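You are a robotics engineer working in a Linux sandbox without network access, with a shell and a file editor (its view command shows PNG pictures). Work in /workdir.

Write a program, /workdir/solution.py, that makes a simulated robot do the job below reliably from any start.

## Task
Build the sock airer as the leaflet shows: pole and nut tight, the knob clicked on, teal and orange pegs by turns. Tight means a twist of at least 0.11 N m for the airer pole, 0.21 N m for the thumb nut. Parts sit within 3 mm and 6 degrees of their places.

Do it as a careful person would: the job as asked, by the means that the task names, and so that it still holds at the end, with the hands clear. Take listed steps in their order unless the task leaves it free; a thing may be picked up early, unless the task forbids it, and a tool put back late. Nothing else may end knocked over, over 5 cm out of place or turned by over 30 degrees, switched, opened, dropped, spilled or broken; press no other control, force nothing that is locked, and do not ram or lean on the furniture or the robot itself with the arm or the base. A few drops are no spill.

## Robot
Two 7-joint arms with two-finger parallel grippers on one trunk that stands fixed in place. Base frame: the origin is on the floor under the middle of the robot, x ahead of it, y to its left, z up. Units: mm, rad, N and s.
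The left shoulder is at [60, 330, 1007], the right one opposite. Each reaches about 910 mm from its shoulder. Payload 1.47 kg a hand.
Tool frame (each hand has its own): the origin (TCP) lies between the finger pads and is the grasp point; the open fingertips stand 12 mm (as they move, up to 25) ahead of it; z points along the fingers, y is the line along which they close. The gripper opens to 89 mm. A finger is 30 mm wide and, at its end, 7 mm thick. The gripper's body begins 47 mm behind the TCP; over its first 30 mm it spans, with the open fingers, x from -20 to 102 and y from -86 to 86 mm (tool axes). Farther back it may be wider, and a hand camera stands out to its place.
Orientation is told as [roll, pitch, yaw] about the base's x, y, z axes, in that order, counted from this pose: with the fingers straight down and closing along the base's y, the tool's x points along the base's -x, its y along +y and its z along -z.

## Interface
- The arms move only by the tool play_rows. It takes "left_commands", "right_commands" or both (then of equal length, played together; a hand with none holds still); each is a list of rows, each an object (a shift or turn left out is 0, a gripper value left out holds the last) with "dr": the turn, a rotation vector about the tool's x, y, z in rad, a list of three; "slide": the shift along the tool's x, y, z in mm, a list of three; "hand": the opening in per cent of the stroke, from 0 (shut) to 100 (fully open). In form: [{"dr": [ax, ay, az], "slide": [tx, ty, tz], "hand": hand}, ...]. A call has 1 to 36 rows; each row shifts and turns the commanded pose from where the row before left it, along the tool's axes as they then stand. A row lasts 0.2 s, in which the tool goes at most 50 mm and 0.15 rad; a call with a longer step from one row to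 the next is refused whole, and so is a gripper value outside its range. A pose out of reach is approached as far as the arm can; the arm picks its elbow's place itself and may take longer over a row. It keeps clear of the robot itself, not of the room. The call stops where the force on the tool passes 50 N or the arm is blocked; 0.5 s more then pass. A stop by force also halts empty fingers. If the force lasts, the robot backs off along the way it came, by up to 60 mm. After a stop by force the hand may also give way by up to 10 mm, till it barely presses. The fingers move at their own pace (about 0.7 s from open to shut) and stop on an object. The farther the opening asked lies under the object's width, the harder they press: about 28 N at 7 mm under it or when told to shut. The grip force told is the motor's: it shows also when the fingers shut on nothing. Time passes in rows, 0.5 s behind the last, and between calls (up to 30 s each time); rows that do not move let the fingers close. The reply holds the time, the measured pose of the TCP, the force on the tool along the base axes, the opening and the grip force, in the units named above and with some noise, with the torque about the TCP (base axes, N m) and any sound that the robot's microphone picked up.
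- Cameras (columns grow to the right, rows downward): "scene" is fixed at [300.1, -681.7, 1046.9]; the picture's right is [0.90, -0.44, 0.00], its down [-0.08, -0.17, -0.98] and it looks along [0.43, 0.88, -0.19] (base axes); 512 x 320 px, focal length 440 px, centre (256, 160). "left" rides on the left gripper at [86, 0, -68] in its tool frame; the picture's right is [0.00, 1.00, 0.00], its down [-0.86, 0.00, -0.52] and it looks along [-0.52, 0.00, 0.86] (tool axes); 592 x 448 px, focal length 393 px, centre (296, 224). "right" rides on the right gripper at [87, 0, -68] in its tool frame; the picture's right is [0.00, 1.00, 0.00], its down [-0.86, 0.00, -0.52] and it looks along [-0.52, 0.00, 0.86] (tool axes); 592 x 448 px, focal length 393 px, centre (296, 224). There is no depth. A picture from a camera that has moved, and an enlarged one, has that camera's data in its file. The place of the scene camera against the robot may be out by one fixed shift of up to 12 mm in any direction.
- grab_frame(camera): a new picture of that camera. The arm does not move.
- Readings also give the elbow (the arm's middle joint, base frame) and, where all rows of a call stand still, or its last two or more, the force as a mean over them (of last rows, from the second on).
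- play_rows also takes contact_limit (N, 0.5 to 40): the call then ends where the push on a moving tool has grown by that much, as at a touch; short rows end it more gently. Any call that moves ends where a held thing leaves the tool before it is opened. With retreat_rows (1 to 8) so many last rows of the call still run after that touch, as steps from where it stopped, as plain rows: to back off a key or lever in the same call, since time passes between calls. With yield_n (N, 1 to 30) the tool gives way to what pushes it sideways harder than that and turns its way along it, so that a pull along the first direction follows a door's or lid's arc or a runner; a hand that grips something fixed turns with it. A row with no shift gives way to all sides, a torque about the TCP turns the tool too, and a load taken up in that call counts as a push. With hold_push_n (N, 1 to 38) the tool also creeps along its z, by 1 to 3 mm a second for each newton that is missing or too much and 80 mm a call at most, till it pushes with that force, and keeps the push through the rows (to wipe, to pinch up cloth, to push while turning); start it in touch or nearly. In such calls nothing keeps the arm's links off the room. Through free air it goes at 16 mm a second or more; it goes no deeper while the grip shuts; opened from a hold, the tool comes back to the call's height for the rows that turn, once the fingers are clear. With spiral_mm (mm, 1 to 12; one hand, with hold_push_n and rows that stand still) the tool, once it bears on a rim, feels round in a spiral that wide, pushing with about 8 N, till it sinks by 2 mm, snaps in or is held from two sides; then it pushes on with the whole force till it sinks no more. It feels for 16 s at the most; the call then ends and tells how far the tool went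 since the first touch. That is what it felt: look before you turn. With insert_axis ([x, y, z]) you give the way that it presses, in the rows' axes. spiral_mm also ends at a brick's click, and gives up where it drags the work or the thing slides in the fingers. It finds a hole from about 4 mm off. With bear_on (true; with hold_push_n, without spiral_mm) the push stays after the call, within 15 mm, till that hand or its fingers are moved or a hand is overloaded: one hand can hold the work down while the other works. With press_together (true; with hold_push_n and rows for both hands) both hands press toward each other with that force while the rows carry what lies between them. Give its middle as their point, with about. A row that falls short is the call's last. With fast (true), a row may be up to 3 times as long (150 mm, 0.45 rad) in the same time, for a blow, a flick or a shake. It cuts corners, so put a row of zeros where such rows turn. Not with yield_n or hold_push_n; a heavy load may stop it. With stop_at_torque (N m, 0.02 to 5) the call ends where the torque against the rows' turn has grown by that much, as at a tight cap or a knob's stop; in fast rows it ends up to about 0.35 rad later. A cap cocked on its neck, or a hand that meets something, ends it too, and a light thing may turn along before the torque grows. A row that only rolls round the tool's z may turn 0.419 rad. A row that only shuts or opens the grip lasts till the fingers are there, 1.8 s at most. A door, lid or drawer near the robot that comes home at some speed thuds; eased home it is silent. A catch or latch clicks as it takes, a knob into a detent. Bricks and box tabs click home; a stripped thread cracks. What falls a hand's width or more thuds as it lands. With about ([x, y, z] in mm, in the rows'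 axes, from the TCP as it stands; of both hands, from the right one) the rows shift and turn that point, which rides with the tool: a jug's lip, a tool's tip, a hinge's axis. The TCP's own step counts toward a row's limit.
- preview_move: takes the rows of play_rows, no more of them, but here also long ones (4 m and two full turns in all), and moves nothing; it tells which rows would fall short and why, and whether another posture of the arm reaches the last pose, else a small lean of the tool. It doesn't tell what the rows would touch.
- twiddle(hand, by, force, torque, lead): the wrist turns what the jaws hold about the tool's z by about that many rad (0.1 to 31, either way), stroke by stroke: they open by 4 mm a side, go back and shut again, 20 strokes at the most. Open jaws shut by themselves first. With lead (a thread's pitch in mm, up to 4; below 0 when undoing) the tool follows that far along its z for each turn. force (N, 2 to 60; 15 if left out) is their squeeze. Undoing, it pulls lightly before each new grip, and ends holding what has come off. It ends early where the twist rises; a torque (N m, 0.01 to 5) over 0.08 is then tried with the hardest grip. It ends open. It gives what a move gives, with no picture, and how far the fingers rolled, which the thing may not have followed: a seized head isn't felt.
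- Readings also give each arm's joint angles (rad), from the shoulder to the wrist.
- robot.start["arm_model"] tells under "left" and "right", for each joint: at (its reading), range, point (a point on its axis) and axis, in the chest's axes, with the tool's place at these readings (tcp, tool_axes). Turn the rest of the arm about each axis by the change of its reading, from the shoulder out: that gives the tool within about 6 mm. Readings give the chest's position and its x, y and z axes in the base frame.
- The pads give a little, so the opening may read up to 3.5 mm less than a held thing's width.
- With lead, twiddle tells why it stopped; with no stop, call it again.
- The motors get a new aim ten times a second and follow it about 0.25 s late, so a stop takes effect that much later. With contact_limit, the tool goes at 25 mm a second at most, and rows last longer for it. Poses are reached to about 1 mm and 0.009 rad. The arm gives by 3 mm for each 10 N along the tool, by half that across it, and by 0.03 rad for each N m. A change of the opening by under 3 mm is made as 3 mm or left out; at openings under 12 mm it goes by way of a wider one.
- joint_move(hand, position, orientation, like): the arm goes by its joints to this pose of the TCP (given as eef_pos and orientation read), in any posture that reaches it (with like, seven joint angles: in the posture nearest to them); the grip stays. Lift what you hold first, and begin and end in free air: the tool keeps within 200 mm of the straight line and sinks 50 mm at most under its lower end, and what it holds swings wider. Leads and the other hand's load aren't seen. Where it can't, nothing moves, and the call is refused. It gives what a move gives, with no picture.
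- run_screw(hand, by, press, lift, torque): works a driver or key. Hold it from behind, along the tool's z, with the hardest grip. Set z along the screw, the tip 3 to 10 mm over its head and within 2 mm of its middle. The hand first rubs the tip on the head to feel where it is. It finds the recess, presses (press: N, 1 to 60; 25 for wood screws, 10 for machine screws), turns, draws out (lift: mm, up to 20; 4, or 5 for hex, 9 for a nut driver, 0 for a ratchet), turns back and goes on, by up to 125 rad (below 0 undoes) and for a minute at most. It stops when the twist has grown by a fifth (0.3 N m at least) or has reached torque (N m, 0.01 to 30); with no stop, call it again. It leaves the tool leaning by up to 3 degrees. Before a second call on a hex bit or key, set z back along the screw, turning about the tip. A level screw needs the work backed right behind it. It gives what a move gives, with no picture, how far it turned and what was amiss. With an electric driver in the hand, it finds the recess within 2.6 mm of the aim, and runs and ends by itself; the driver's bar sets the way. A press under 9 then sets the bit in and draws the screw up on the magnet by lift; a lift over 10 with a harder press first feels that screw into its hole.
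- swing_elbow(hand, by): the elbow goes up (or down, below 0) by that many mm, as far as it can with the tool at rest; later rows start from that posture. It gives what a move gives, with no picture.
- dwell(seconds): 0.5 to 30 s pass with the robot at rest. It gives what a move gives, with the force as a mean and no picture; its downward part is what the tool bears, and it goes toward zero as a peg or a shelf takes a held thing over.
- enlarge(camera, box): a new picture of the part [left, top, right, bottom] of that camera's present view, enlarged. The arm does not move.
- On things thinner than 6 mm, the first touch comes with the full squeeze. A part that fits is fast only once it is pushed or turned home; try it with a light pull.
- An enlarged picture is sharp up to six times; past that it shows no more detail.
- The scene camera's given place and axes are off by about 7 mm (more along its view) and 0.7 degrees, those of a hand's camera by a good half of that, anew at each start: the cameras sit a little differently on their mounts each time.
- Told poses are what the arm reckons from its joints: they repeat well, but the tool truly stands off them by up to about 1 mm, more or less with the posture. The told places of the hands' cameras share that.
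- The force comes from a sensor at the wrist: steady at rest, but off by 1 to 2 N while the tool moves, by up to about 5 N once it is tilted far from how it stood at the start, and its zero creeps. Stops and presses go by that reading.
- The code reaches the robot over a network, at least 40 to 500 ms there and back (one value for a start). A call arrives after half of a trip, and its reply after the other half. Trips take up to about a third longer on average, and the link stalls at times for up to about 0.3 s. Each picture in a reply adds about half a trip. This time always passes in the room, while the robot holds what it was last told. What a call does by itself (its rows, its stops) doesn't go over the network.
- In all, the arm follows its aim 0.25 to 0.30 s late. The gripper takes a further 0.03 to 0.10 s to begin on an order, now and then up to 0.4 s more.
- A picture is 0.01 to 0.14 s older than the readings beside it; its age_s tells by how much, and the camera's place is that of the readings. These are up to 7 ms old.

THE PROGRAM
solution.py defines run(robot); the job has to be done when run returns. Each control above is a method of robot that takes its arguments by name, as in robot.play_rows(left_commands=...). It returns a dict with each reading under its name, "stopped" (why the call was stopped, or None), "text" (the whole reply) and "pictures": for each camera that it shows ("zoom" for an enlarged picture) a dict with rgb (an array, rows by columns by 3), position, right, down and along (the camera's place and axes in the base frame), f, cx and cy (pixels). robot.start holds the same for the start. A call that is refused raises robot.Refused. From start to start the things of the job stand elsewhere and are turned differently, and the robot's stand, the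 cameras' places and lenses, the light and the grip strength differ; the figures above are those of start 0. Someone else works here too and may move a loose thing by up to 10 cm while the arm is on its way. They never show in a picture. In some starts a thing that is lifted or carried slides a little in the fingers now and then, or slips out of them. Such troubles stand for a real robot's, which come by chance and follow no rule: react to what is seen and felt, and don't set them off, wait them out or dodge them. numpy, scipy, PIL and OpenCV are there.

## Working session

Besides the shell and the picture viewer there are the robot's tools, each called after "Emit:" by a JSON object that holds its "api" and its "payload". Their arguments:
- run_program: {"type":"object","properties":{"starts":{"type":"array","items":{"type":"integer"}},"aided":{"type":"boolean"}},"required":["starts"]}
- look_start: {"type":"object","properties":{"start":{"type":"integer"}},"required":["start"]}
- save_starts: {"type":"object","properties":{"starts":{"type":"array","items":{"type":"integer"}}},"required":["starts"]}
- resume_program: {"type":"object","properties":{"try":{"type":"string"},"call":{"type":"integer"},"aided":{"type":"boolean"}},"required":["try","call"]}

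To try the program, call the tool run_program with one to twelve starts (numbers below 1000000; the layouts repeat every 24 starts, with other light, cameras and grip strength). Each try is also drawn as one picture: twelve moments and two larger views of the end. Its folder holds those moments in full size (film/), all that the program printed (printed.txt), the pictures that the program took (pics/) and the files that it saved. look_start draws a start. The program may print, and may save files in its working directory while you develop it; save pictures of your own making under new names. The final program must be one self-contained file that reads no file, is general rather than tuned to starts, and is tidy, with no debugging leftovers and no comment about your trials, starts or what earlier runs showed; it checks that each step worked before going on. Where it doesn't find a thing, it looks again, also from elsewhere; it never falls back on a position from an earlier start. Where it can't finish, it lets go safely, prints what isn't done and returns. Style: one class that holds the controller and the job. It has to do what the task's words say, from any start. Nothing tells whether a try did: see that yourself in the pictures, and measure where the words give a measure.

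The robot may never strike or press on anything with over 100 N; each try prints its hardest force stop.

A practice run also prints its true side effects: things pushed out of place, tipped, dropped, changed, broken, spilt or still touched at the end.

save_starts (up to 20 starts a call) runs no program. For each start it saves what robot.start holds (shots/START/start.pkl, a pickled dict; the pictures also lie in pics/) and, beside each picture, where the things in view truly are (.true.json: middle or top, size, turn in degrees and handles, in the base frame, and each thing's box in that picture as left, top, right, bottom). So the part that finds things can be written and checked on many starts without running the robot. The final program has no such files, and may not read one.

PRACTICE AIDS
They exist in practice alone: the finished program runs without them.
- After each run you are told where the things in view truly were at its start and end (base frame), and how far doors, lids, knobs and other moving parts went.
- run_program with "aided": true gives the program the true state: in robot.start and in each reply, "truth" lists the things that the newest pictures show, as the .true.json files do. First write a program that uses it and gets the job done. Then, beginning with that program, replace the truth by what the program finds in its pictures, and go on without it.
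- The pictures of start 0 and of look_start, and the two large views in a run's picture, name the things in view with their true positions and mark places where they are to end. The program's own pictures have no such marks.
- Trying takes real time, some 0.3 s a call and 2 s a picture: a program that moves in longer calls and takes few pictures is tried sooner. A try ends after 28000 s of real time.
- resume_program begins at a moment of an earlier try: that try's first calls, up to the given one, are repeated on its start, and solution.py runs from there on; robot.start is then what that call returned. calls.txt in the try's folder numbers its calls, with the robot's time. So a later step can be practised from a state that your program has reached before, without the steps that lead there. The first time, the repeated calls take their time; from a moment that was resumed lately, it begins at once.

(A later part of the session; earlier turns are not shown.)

```bash
cd /workdir && ls -la . dev runs && cat dev/p1_geom.py
```

```text
.:
total 36
drwxr-xr-x  7 agent agent 4096 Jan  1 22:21 .
drwxr-xr-x 22 root  root  4096 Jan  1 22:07 ..
drwxr-xr-x  3 agent agent 4096 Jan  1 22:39 dev
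drwxr-xr-x  2 agent agent 4096 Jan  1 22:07 pics
drwxr-xr-x 15 agent agent 4096 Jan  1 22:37 runs
drwxr-xr-x 26 agent agent 4096 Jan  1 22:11 shots
-rw-r--r--  1 agent agent  624 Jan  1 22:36 solution.py
drwxr-xr-x  3 agent agent 4096 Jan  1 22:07 start0

dev:
total 52
drwxr-xr-x 3 agent agent  4096 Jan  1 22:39 .
drwxr-xr-x 7 agent agent  4096 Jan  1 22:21 ..
drwxr-xr-x 2 agent agent  4096 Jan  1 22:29 __pycache__
-rw-r--r-- 1 agent agent  6625 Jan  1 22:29 base.py
-rw-r--r-- 1 agent agent  2386 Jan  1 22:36 p1_geom.py
-rw-r--r-- 1 agent agent 17817 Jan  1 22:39 p2_vision.py
-rw-r--r-- 1 agent agent  4580 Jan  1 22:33 vis0.py

runs:
total 60
drwxr-xr-x 15 agent agent 4096 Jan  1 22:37 .
drwxr-xr-x  7 agent agent 4096 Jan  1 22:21 ..
drwxr-xr-x  4 agent agent 4096 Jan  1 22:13 003_start4
drwxr-xr-x  4 agent agent 4096 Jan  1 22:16 004_start4
drwxr-xr-x  4 agent agent 4096 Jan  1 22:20 005_start4
drwxr-xr-x  4 agent agent 4096 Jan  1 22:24 006_start4
drwxr-xr-x  4 agent agent 4096 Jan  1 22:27 007_start4
drwxr-xr-x  4 agent agent 4096 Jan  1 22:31 008_start4
drwxr-xr-x  4 agent agent 4096 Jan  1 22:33 009_start4
drwxr-xr-x  4 agent agent 4096 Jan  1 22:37 010_start0
drwxr-xr-x  4 agent agent 4096 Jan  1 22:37 010_start11
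drwxr-xr-x  4 agent agent 4096 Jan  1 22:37 010_start15
drwxr-xr-x  4 agent agent 4096 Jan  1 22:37 010_start2
drwxr-xr-x  4 agent agent 4096 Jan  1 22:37 010_start6
drwxr-xr-x  4 agent agent 4096 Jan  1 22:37 010_start9
"""Builds the sock airer: foot, pole, bush, hub, six arms, disc, nut, knob and six pegs."""
from types import SimpleNamespace

import cv2
import numpy as np
from scipy.ndimage import gaussian_filter1d
from scipy.spatial.transform import Rotation

UP = np.array([0.0, 0.0, 1.0])
HANDS = ("left", "right")
TABLE = 740.0

# The arm: shoulder to wrist when stretched, and where the wrist lies from the TCP.
ARM_SPAN, WRIST_BACK, WRIST_ASIDE = 649.0, 247.0, 76.0
STROKE = 88.8
LOOK_DOWN = 0.544  # with the tool leaning by this, its camera looks straight down


# ---------------------------------------------------------------- geometry

def rot(vector):
    return Rotation.from_rotvec(np.asarray(vector, float)).as_matrix()


def rotvec(matrix):
    return Rotation.from_matrix(matrix).as_rotvec()


def yawed(angle):
    return rot([0.0, 0.0, angle])


def unit(vector):
    vector = np.asarray(vector, float)
    return vector / (np.linalg.norm(vector, axis=-1, keepdims=True) + 1e-12)


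def toward(angle):
    return np.array([np.cos(angle), np.sin(angle), 0.0])


def bearing(vector):
    return float(np.arctan2(vector[1], vector[0]))


def wrap(angle, period=2 * np.pi):
    return (angle + period / 2) % period - period / 2


def level(point, z):
    return np.array([point[0], point[1], z], float)


def apart(a, b):
    """Distance seen from above."""
    return float(np.hypot(a[0] - b[0], a[1] - b[1]))


def swing(a, b):
    """The shortest turn, as a rotation vector, that takes direction a to direction b."""
    axis = np.cross(a, b)
    return unit(axis) * np.arctan2(np.linalg.norm(axis), np.dot(a, b))


def attitude(heading, lean=0.0, lean_to=None):
    """Tool axes: fingers down, camera toward heading, then leaning so that the fingers point toward lean_to."""
    lean_to = heading if lean_to is None else lean_to
    return rot(-lean * toward(lean_to + np.pi / 2)) @ yawed(heading) @ np.diag([1.0, -1.0, -1.0])


def lean_and_heading(axes):
    lean = swing(-UP, axes[:, 2])
    return lean, bearing((rot(-lean) @ axes)[:, 0])


def wrist_point(shoulder, position, axes):
    behind = position - WRIST_BACK * axes[:, 2]
    aside = shoulder - behind
    return behind + WRIST_ASIDE * unit(aside - (aside @ axes[:, 2]) * axes[:, 2])


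def spare_reach(shoulder, position, axes):
    return ARM_SPAN - np.linalg.norm(wrist_point(shoulder, position, axes) - shoulder)
```

```bash
cd /workdir && cat dev/p2_vision.py && cat dev/base.py
```

```text
# ---------------------------------------------------------------- the parts
# A part's origin is the middle of its lowest face (an arm's: the tip of its tenon), z points up.
# An outline is a table of edge samples: point, tangent, outward normal, and the sign of the
# brightness step along the normal (0 where either may occur).

def circle(radius, z, count, sign=0, x=0.0):
    a = (np.arange(count) + 0.5) * 2 * np.pi / count
    c, s, o = np.cos(a), np.sin(a), np.zeros(count)
    return np.c_[x + radius * c, radius * s, o + z, -s, c, o, c, s, o, o + sign]


def segment(a, b, normal, count, sign=0):
    a, b = np.array(a, float), np.array(b, float)
    along = np.linspace(0, 1, count)[:, None]
    return np.c_[a + along * (b - a), np.tile(np.r_[unit(b - a), normal, sign], (count, 1))]


def placed(outline, axes, origin=0.0):
    return np.c_[outline[:, :3] @ axes.T + origin, outline[:, 3:6] @ axes.T, outline[:, 6:9] @ axes.T, outline[:, 9]]


def turned_outline(part, eye):
    """The silhouette of a turned part, and its marked creases, as seen from the point eye."""
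    radii, heights = np.array(part.profile, float).T
    rims = [circle(r, z, int(np.clip(5 * r, 28, 90))) for r, z in part.profile + part.bore]
    distance = np.hypot(eye[0], eye[1])
    for (r0, z0), (r1, z1) in zip(part.profile, part.profile[1:]):
        if z1 - z0 > 4 and r0 == r1 and distance > r0:
            for side in (-1, 1):
                out = toward(bearing(eye) + side * np.arccos(r0 / distance))
                rims.append(segment(r0 * out + (z0 + 1) * UP, r0 * out + (z1 - 1) * UP, out, int((z1 - z0) / 3) + 2))
    creases = [circle(r, z, int(np.clip(5 * r, 28, 90)), sign) for r, z, sign in part.creases]
    is_rim = np.arange(sum(map(len, rims + creases))) < sum(map(len, rims))
    outline = np.vstack(rims + creases)
    points = outline[:, :3]
    steps = np.geomspace(0.3, 1.2 * max(heights[-1], 2 * radii.max()), 40)
    hole = max([r for r, _ in part.bore], default=-1.0)

    def pierces(way):
        probe = points[:, None] + way * unit(eye - points)[:, None] * steps[:, None]
        r, z = np.hypot(probe[..., 0], probe[..., 1]), probe[..., 2]
        body = (r < np.interp(z, heights, radii) - 0.02) & (z > 0.02) & (z < heights[-1] - 0.02)
        if part.bore:
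            body &= (r > hole + 0.02) & ((r > hole + 1) | ((z > part.bore[0][1]) & (z < part.bore[-1][1])))
        return body.any(axis=1)

    return outline[~pierces(1) & ~(is_rim & pierces(-1))]


def ball(radius, z, above, below=-90):
    return [(radius * np.cos(a), z + radius * np.sin(a)) for a in np.radians(np.linspace(below, above, 12))]


def socket_outline():
    half, inset = SOCKET / 2, SOCKET / 2 - 1.2
    sides = [segment((s * half, -inset, 0), (s * half, inset, 0), (s, 0, 0), 4, 1) for s in (-1, 1)]
    sides += [segment((-inset, s * half, 0), (inset, s * half, 0), (0, s, 0), 4, 1) for s in (-1, 1)]
    return placed(np.vstack(sides), np.eye(3), np.array([SOCKET_RADIUS, 0, HUB_HEIGHT]))


def hub_outline(sockets=range(6)):
    rims = [circle(29.5, HUB_HEIGHT, 60), circle(5.5, HUB_HEIGHT, 16, 1)]
    return np.vstack(rims + [placed(socket_outline(), yawed(k * np.pi / 3)) for k in sockets])


def arm_top_outline():
    eye = circle(11.0, ARM_HEIGHT, 40, x=ARM_LENGTH)
    edges = [segment((-3, 5 * s, ARM_HEIGHT), (82, 5 * s, ARM_HEIGHT), (0, s, 0), 24) for s in (-1, 1)]
    edges.append(segment((-5, -3.5, ARM_HEIGHT), (-5, 3.5, ARM_HEIGHT), (-1, 0, 0), 8))
    return np.vstack(edges + [eye[eye[:, 0] > ARM_LENGTH - 8], circle(EYE_RIM, ARM_HEIGHT, 24, x=ARM_LENGTH)])


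def spots(radius, z, count=8):
    return circle(radius, z, count)[:, :3]


def describe(rest, colour, paint, template, profile=(), bore=(), creases=(), period=0.0):
    return SimpleNamespace(rest=rest, colour=colour, paint=paint, template=template, period=period,
                           profile=list(profile), bore=list(bore), creases=list(creases))


SOCKET, SOCKET_RADIUS, HUB_HEIGHT = 10.5, 20.0, 24.0
ARM_LENGTH, ARM_HEIGHT, TENON, EYE_RIM = 95.0, 30.0, 18.0, 6.8
PEG = dict(profile=[(4.0, 0), (5.5, 3), (5.5, 53), (7.4, 53.01), (8.6, 58), (9, 64), (8.6, 69), (7.4, 73.5)],
           creases=[(7.4, 73.5, 0)], paint=spots(4, 73.5), template=circle(9, 66, 24))
PARTS = {
    "foot": describe(TABLE, "white", spots(50, 10, 12), circle(70, 8, 60),
                     [(70, 0), (70, 8), (9, 18), (4, 18.01), (4, 31), (3, 32)]),
    "pole": describe(748.0, "white", np.array([[0, 0, z] for z in range(15, 100, 12)], float),
                     np.vstack([segment((0, r * s, a), (0, r * s, b), (0, s, 0), n) for s in (-1, 1)
                                for r, a, b, n in ((9, 4, 100, 16), (5, 125, 158, 4))]
                               + [circle(9, 0, 24)[[0, 1, 2, 3, 4, 19, 20, 21, 22, 23]]]),
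                     [(9, 0), (9, 104), (5, 104.01), (5, 159.3), (4, 160), (4, 185), (3, 186)],
                     creases=[(3, 186, 0)]),
    "bush": describe(748.0, "dark", spots(11, 10), np.vstack([circle(16, 9.5, 36), circle(6, 10, 8)]),
                     [(15.5, 0), (16, 0.5), (16, 9.5), (15.5, 10)], [(5.5, 1), (5.5, 9)]),
    "disc": describe(748.0, "white", spots(16, 10), np.vstack([circle(26, 9.5, 36), circle(5.7, 9, 12)]),
                     [(25.2, 0), (26, 0.8), (26, 9.2), (25.2, 10)], [(5.5, 1), (5.5, 9)]),
    "hub": describe(TABLE, "wood", spots(11, 24), hub_outline()[::2],
                    [(29.5, 0), (29.5, 24)], period=np.pi / 3),
    "nut": describe(TABLE, "brass", spots(9, 14), np.vstack([circle(14.6, 14, 28), circle(4.2, 14, 12)]),
                    [(14.6, 0), (14.6, 13.2), (13.8, 14)], creases=[(4.2, 14, 1)]),
    "knob": describe(TABLE, "red", spots(7, 20), circle(12.3, 20, 28),
                     [(8.5, 0), (8.5, 11.3)] + ball(12, 20, 85, -44)),
    "arm": describe(747.0, "wood", np.array([[x, 0, ARM_HEIGHT] for x in range(0, 85, 12)], float),
                    arm_top_outline()[::2], period=2 * np.pi),
    "teal peg": describe(744.0, "teal", **PEG),
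    "orange peg": describe(744.0, "orange", **PEG),
}


# ---------------------------------------------------------------- pictures

def make_view(picture, mount):
    """A picture with its camera; mount is the camera's true shift and turn from the told place."""
    u, _, vt = np.linalg.svd(np.array([picture["right"], picture["down"], picture["along"]], float).T)
    axes = u @ vt
    return SimpleNamespace(image=cv2.GaussianBlur(np.asarray(picture["rgb"], np.float32), (0, 0), 0.8),
                           position=np.asarray(picture["position"], float) + axes @ mount[:3],
                           axes=axes @ rot(mount[3:]), focal=float(picture["f"]),
                           centre=np.array([picture["cx"], picture["cy"]], float), maps={})


def project(view, points):
    local = (np.asarray(points, float) - view.position) @ view.axes
    return view.centre + view.focal * local[..., :2] / np.maximum(local[..., 2:], 1e-3)


def on_level(view, pixels, z):
    flat = (np.asarray(pixels, float) - view.centre) / view.focal
    sight = np.concatenate([flat, np.ones_like(flat[..., :1])], axis=-1) @ view.axes.T
    return view.position + sight * (z - view.position[2]) / sight[..., 2:]


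def in_picture(view, pixels, margin=3.0):
    height, width = view.image.shape[:2]
    return np.all((pixels > margin) & (pixels < [width - margin, height - margin]), axis=-1)


def pixel_size(view, point):
    """Millimetres a pixel at that point."""
    return float((np.asarray(point) - view.position) @ view.axes[:, 2]) / view.focal


def sample(image, pixels):
    shape, count = pixels.shape[:-1], pixels.size // 2
    grid = np.zeros((count // 1000 + 1, 1000, 2), np.float32)
    grid.reshape(-1, 2)[:count] = np.clip(pixels.reshape(-1, 2) - 0.5, -9, 9999)
    values = cv2.remap(image, grid, None, cv2.INTER_LINEAR, borderMode=cv2.BORDER_CONSTANT)
    return values.reshape((-1,) + image.shape[2:])[:count].reshape(shape + image.shape[2:])


def colour_map(view, colour):
    """How well each pixel fits a named colour, from 0 to 1."""
    if colour not in view.maps:
        def over(values, low, high):
            return np.clip((values - low) / (high - low), 0, 1)

        logs = np.log(view.image + 6)
        red, blue, green = logs[..., 0] - logs[..., 1], logs[..., 2] - logs[..., 1], view.image[..., 1]
        neutral = over(np.abs(red), 0.24, 0.15) * over(blue, 0.17, 0.09) * over(blue, -0.3, -0.2)
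        view.maps[colour] = np.asarray({
            "white": lambda: neutral * over(green, 55, 80),
            "dark": lambda: over(np.abs(red), 0.3, 0.18) * over(np.abs(blue), 0.3, 0.18) * over(green, 150, 110),
            "wood": lambda: over(red - blue, 0.1, 0.22) * over(red, 0.48, 0.38) * over(green, 45, 70),
            "brass": lambda: np.maximum(over(blue, -0.2, -0.4) * over(red, 0.48, 0.36),
                                        over(green, 170, 210) * over(blue, 0.08, 0.02) * over(red, 0.3, 0.2)),
            "red": lambda: over(red, 0.35, 0.6) * over(blue, -0.3, -0.15),
            "orange": lambda: over(red + over(green, 150, 230) * 0.3, 0.3, 0.45) * over(blue, -0.3, -0.5),
            "teal": lambda: over(red, -0.3, -0.5) * over(blue, 0.24, 0.14),
            "table": lambda: over(blue - red, 0.1, 0.2) * over(blue, 0.04, 0.1),
        }[colour](), np.float32)
    return view.maps[colour]


def direction_map(view, blur):
    """Edge directions as doubled angles, of length near 1 on clear edges and near 0 elsewhere."""
    key = round(blur, 1)
    if key not in view.maps:
        logs = cv2.GaussianBlur(np.log(view.image + 10), (0, 0), blur)
        gx, gy = (cv2.Sobel(logs, cv2.CV_32F, *order, scale=(blur + 0.8) / 8) for order in ((1, 0), (0, 1)))
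        xx, yy, xy = (gx * gx).sum(2), (gy * gy).sum(2), (gx * gy).sum(2)
        view.maps[key] = np.dstack([xx - yy, 2 * xy]) / (xx + yy + 0.07 ** 2)[..., None]
    return view.maps[key]


def match(view, template, places, yaws, step):
    """How well the template's edges are seen at each place and yaw."""
    field = direction_map(view, max(0.6, 0.55 * step / pixel_size(view, places.mean(0) + template[:, :3].mean(0))))
    scores = []
    for start in range(0, len(places), 4000):
        c, s = (f(yaws[start:start + 4000])[:, None] for f in (np.cos, np.sin))

        def pixels(p):
            turned = np.stack([c * p[:, 0] - s * p[:, 1], s * p[:, 0] + c * p[:, 1], p[:, 2] + 0 * c], axis=-1)
            return project(view, turned + places[start:start + 4000, None])

        at = pixels(template[:, :3])
        t = unit(pixels(template[:, :3] + 0.1 * template[:, 3:6]) - at)
        seen = sample(field, at)
        scores.append(np.mean(seen[..., 0] * (t[..., 1] ** 2 - t[..., 0] ** 2) - seen[..., 1] * 2 * t[..., 0] * t[..., 1], 1))
    return np.concatenate(scores)


def grid_around(centre, half, step):
    half = np.broadcast_to(half, 2)
    x, y = np.meshgrid(*(np.arange(-np.floor(h / step), np.floor(h / step) + 0.5) * step for h in half))
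    return np.asarray(centre, float) + np.c_[x.ravel(), y.ravel(), np.zeros(x.size)]


def spot(view, kind, centre, half, step=2.0, yaws=None, least=0.4):
    """Upright parts of that kind around centre and at its height, best first, as (score, place, yaw)."""
    part = PARTS[kind]
    places = grid_around(centre, half, step)
    colour = colour_map(view, part.colour)
    places = places[sample(colour, project(view, places + part.paint[0] * (UP if part.period > 6 else 1))) > 0.3]
    if kind == "arm":
        eye = ARM_LENGTH * np.array([[np.cos(a), np.sin(a), 0] for a in yaws])
        angles, places = np.tile(yaws, len(places)), np.repeat(places, len(yaws), axis=0)
        along = np.tile(eye, (len(places) // len(yaws), 1))[:, None] * np.linspace(0, 0.85, 8)[:, None]
        painted = sample(colour, project(view, places[:, None] + along + ARM_HEIGHT * UP)).mean(1)
    else:
        painted = sample(colour, project(view, places[:, None] + part.paint)).mean(1)
        angles = np.arctan2(*(view.position - places).T[1::-1])
    keep = painted > (0.8 if kind == "arm" else 0.55)
    places, angles, painted = places[keep], angles[keep], painted[keep]
    if kind == "hub":
        yaws = np.arange(0, part.period, 0.07) if yaws is None else yaws
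        angles, places, painted = np.tile(yaws, len(places)), np.repeat(places, len(yaws), 0), np.repeat(painted, len(yaws))
    if not len(places):
        return []
    scores = match(view, part.template, places, angles, step) * np.minimum(painted + 0.2, 1)
    found = []
    while scores.max() >= least and len(found) < 8:
        best = int(scores.argmax())
        found.append((float(scores[best]), places[best], float(angles[best])))
        scores = np.where(np.linalg.norm(places - places[best], axis=1) < 17, -1, scores)
    return found


def find_edges(view, outline, reach):
    """For each sample of an outline, the picture's edge within reach (mm) of it."""
    points = outline[:, :3]
    at = project(view, points)
    along = unit(project(view, points + 0.05 * outline[:, 3:6]) - at)
    across = np.c_[along[:, 1], -along[:, 0]]
    across *= np.where(np.sum(across * (project(view, points + 0.05 * outline[:, 6:9]) - at), 1) < 0, -1, 1)[:, None]
    size = ((points - view.position) @ view.axes[:, 2]) / view.focal
    span = max(2.5, reach / np.median(size))
    offsets = np.arange(-np.ceil(span) - 4, np.ceil(span) + 4.1, 0.5)
    lines = at[:, None] + across[:, None] * offsets[:, None]
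    profile = np.mean([sample(view.image, lines + k * along[:, None]) for k in (-1.5, 0, 1.5)], axis=0)
    slope = 2 * gaussian_filter1d(profile, 1.6, axis=1, order=1)
    strength = np.linalg.norm(slope, axis=2) / np.sqrt(3) * (outline[:, 9:] * slope.sum(2) >= 0)
    peak = (strength >= np.roll(strength, 1, 1)) & (strength >= np.roll(strength, -1, 1)) & (np.abs(offsets) <= span)
    best = np.clip((strength * peak * (1 - 0.6 * (offsets / span) ** 2)).argmax(1), 1, len(offsets) - 2)
    rows = np.arange(len(best))
    a, b, c = (strength[rows, best + k] for k in (-1, 0, 1))
    offset = offsets[best] + 0.5 * np.clip(0.5 * (a - c) / np.minimum(a - 2 * b + c, -1e-6), -1, 1)
    pixels = at + across * offset[:, None]
    inside = in_picture(view, at) & in_picture(view, pixels, 5)
    clear = inside & peak[rows, best] & (b > 1.0 + 0.012 * profile[rows, best].mean(1))
    return SimpleNamespace(pixels=pixels, across=across, size=size, inside=inside, clear=clear)


def edge_errors(view, points, edges):
    return (np.sum((project(view, points) - edges.pixels) * edges.across, 1) * edges.size)[edges.clear]


def solve(errors, spread, tolerance, start=None, rounds=4):
    """Robust least squares for unknowns that are expected within spread of zero (0: fixed)."""
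    spread = np.asarray(spread, float)
    free = np.flatnonzero(spread)
    x = np.zeros(len(spread)) if start is None else start.copy()
    for _ in range(rounds):
        r = errors(x)
        if not len(r):
            break
        jacobian = np.stack([(errors(x + 1e-4 * spread * (np.arange(len(x)) == i)) - r) / 1e-4 for i in free], 1)
        weight = 1 / (1 + (r / tolerance) ** 2) ** 2 / 0.2 ** 2
        normal = jacobian.T @ (jacobian * weight[:, None]) + np.eye(len(free))
        x[free] -= spread[free] * np.linalg.solve(normal, jacobian.T @ (weight * r) + x[free] / spread[free])
    return x


def outline_of(kind):
    """The function that gives a part's outline from the camera's place in the part's axes."""
    if kind == "hub":
        return lambda eye: hub_outline()
    if kind == "arm":
        return lambda eye: arm_top_outline()
    return lambda eye: turned_outline(PARTS[kind], eye)


def fit(view, outline_from, place, axes, spread, reach=2.5, pivot=None, hidden=None):
    """Moves a part's outline onto the picture's edges. spread: how far it may shift and turn (base axes)."""
    pivot = place if pivot is None else pivot

    def pose(x):
        turn = rot(x[3:])
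        return pivot + turn @ (place - pivot) + x[:3], turn @ axes

    x = np.zeros(6)
    for scale in (1.0, 0.55, 0.3, 0.18):
        p, r = pose(x)
        outline = outline_from(r.T @ (view.position - p))
        if hidden is not None:
            outline = outline[~hidden(view, outline[:, :3] @ r.T + p)]
        if len(outline) < 8:
            return SimpleNamespace(place=place, axes=axes, support=0.0)
        edges = find_edges(view, placed(outline, r, p), reach * scale)

        def errors(y):
            q, s = pose(y)
            return edge_errors(view, outline[:, :3] @ s.T + q, edges)

        x = solve(errors, spread, max(0.6 * reach * scale, 0.8 * np.median(edges.size)), x)
    close = np.abs(errors(x)) < max(0.3, 0.7 * np.median(edges.size))
    p, r = pose(x)
    return SimpleNamespace(place=p, axes=r, support=close.sum() / max(edges.inside.sum(), 0.6 * len(outline)),
                           outline=outline, edges=edges)


def fit_mount(sightings, top):
    """A camera's true shift and turn, from fits of the hub in pictures that were taken as told."""
    first = sightings[0][1]
    yaws = [bearing(found.axes[:, 0]) for _, found in sightings]
    yaws = [yaw - wrap(yaw - yaws[0], np.pi / 3) for yaw in yaws]

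    def errors(x):
        return np.concatenate([
            edge_errors(SimpleNamespace(position=view.position + view.axes @ x[:3], axes=view.axes @ rot(x[3:6]),
                                        focal=view.focal, centre=view.centre),
                        found.outline[:, :3] @ yawed(yaw + x[9]).T + level(first.place, top) + x[6:9], found.edges)
            for (view, found), yaw in zip(sightings, yaws)])

    spread = [8, 8, 15, 0.02, 0.02, 0.02, 20, 20, 0.1, 0.1]
    x = None
    for tolerance in (30, 3, 0.5):
        x = solve(errors, spread, tolerance, x)
    return x[:6], float(np.percentile(np.abs(errors(x)), 85))

import numpy as np, pickle, os
from scipy.spatial.transform import Rotation as Rot
R0=np.diag([-1.,1.,-1.])
SH={'left':np.array([60.,330,1007]),'right':np.array([60.,-330,1007])}
def rpy2R(o): return Rot.from_euler('xyz',o).as_matrix()@R0
def R2rpy(R): return Rot.from_matrix(R@R0).as_euler('xyz')
def toolR(az,tilt=0.,spin=0.):
    """camera side toward az, fingers leaning toward az by tilt"""
    B=np.diag([1.,-1.,-1.])
    return (Rot.from_euler('z',az)*Rot.from_euler('y',-tilt)).as_matrix()@B@Rot.from_euler('z',spin).as_matrix()
def az_of(h,p): return np.arctan2(p[1]-SH[h][1],p[0]-SH[h][0])
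class Kin:
    def __init__(s,m):
        s.at=np.array(m['at']);s.P=np.array(m['point'])+[0,0,1007];s.A=np.array(m['axis']);s.A/=np.linalg.norm(s.A,axis=1)[:,None]
        s.tcp=np.array(m['tcp'])+[0,0,1007];s.R=np.array(m['tool_axes']).T;s.rng=np.array(m['range'])
    def fk(s,q):
        R=np.eye(3);t=np.zeros(3);P=[];A=[]
        for i in range(7):
            p=R@s.P[i]+t;a=R@s.A[i];P.append(p);A.append(a)
            Q=Rot.from_rotvec(a*(q[i]-s.at[i])).as_matrix()
            R=Q@R;t=Q@(t-p)+p
        return R@s.tcp+t,R@s.R,np.array(P),np.array(A)
    def ik(s,p,R,q0,it=100):
        q=np.array(q0,float)
        for _ in range(it):
            x,Q,P,A=s.fk(q)
            e=np.r_[(p-x)/300,Rot.from_matrix(R@Q.T).as_rotvec()]
            if np.abs(e).max()<1e-4:break
            J=np.r_[np.cross(A,x-P).T/300,A.T]
            d=J.T@np.linalg.solve(J@J.T+1e-3*np.eye(6),e)
            q=np.clip(q+d*min(1,.3/np.abs(d).max()),s.rng[:,0],s.rng[:,1])
        return q,np.linalg.norm(e[:3])*300,np.linalg.norm(e[3:])
class Dev:
    def __init__(s,robot):
        s.r=robot;s.last=dict(robot.start);s.n=0
    def upd(s,o,tag=''):
        s.last.update({k:v for k,v in o.items()});return o
    def pose(s,h): return np.array(s.last[h+'_eef_pos']),rpy2R(s.last[h+'_orientation'])
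    def rows(s,p0,Ra,p1,Rb,step=40,ang=.14,hand=None):
        rv=Rot.from_matrix(Ra.T@Rb).as_rotvec()
        n=int(max(1,np.ceil(np.linalg.norm(p1-p0)/step),np.ceil(np.linalg.norm(rv)/ang)))
        out=[];R=Ra
        for i in range(n):
            r={'slide':(R.T@(p1-p0)/n).tolist(),'dr':(rv/n).tolist()}
            if hand is not None:r['hand']=hand
            out.append(r);R=R@Rot.from_rotvec(rv/n).as_matrix()
        return out
    def play(s,h,rows,show=True,**k):
        o=s.upd(s.r.play_rows(**{h+'_commands':rows},**k))
        if show:s.show(h,o)
        return o
    def show(s,h,o):
        known=('time_s','left_','right_','chest')
        extra=[l for l in o['text'].split('\n') if not l.startswith(known)]
        print(f"t={o.get('time_s')} {h[0]} p={o.get(h+'_eef_pos')} o={o.get(h+'_orientation')} F={o.get(h+'_contact_force')} T={o.get(h+'_torque')} w={o.get(h+'_grip_width')} g={o.get(h+'_gripper_force')} stop={o['stopped']} {extra} {list(o.get('pictures',{}))}")
    def go(s,h,p,R=None,step=40,hand=None,**k):
        p0,Ra=s.pose(h)
        rows=s.rows(p0,Ra,np.array(p,float),Ra if R is None else R,step,hand=hand)
        for i in range(0,len(rows),36): o=s.play(h,rows[i:i+36],**k)
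        return o
    def jm(s,h,p,R,like=None):
        k={} if like is None else {'like':[float(a) for a in like]}
        o=s.upd(s.r.joint_move(hand=h,position=[float(a) for a in p],orientation=R2rpy(R).tolist(),**k));s.show(h,o);print('   q',o[h+'_joint angles']);return o
    def grip(s,h,pc): return s.play(h,[{'hand':pc}])
    def pic(s,c): return s.r.grab_frame(camera=c)['pictures'][c]
    def zoom(s,pic,c,P,half):
        uv=proj(pic,P);H=half*pic['f']/((P-pic['position'])@pic['along'])
        h,w=pic['rgb'].shape[:2]
        b=[uv[0]-H*w/h,uv[1]-H,uv[0]+H*w/h,uv[1]+H]
        b=[int(np.clip(b[0],0,w)),int(np.clip(b[1],0,h)),int(np.clip(b[2],0,w)),int(np.clip(b[3],0,h))]
        return s.r.enlarge(camera=c,box=b)['pictures']['zoom']
def proj(pic,P):
    d=np.asarray(P,float)-pic['position'];z=d@pic['along']
    return np.stack([pic['cx']+pic['f']*(d@pic['right'])/z,pic['cy']+pic['f']*(d@pic['down'])/z],-1)
def ray(pic,uv):
    uv=np.asarray(uv,float)
    return ((uv[...,:1]-pic['cx'])*pic['right']+(uv[...,1:]-pic['cy'])*pic['down'])/pic['f']+pic['along']
def onz(pic,uv,z):
    d=ray(pic,uv);return pic['position']+d*((z-pic['position'][2])/d[...,2:])
def load(f):
    import json
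    from PIL import Image
    j=json.load(open(f[:-4]+'.json'));p={k:(np.array(v) if isinstance(v,list) else v) for k,v in j.items()}
    p['rgb']=np.array(Image.open(f).convert('RGB'));return p
def ortho(pic,z,x0,x1,y0,y1,res):
    import cv2
    X,Y=np.meshgrid(np.arange(x1,x0,-res),np.arange(y1,y0,-res),indexing='ij')
    uv=proj(pic,np.stack([X,Y,np.full_like(X,z,dtype=float)],-1)).astype(np.float32)-0.5
    return cv2.remap(pic['rgb'],uv[...,0],uv[...,1],cv2.INTER_LINEAR)
class Dev2(Dev):
    def __init__(s,robot):
        super().__init__(robot);s.cmd={h:s.pose(h) for h in ('left','right')}
    def show(s,h,o,tag=''):
        known=('time_s','left_','right_','chest','left joints','right joints')
        extra=[l for l in o['text'].split('\n') if not l.startswith(known) and not l.startswith('truth')]
        p,R=s.pose(h);c,C=s.cmd[h]
        print(f"{tag} t={o.get('time_s')} {h[0]} p={o.get(h+'_eef_pos')} e={(p-c).round(1).tolist()} {(Rot.from_matrix(R@C.T).as_rotvec()*1000).round().astype(int).tolist()} F={o.get(h+'_contact_force')} T={o.get(h+'_torque')} w={o.get(h+'_grip_width')} g={o.get(h+'_gripper_force')} {extra or ''}")
    def play(s,h,rows,show=True,**k):
        o=s.upd(s.r.play_rows(**{h+'_commands':rows},**k))
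        p,R=s.cmd[h]
        for r in rows:
            p=p+R@np.array(r.get('slide',[0,0,0.]));R=R@Rot.from_rotvec(r.get('dr',[0,0,0.])).as_matrix()
        s.cmd[h]=(p,R)
        if show:s.show(h,o)
        if o['stopped']: s.cmd[h]=(s.pose(h)[0],R)
        if 'hold_push_n' in k: s.cmd[h]=s.pose(h)
        return o
    def go(s,h,p,R=None,step=40,hand=None,**k):
        p0,Ra=s.cmd[h]
        rows=s.rows(p0,Ra,np.array(p,float),Ra if R is None else R,step,hand=hand)
        for i in range(0,len(rows),36): o=s.play(h,rows[i:i+36],**k)
        return o
    def by(s,h,d,**k): return s.go(h,s.cmd[h][0]+np.array(d,float),**k)
    def jm(s,h,p,R,like=None):
        s.cmd[h]=(np.array(p,float),R);return super().jm(h,p,R,like)
    def dwell(s,h,t=.5):
        o=s.upd(s.r.dwell(seconds=t));s.show(h,o,'dwell');return o
    def truth(s,names,c='scene'):
        o=s.r.grab_frame(camera=c)
        for t in o.get('truth',[]):
            if any(n in t['name'] for n in names): print('   TRUE',{k:v for k,v in t.items() if k!='box'})
        return o['pictures'][c]
```

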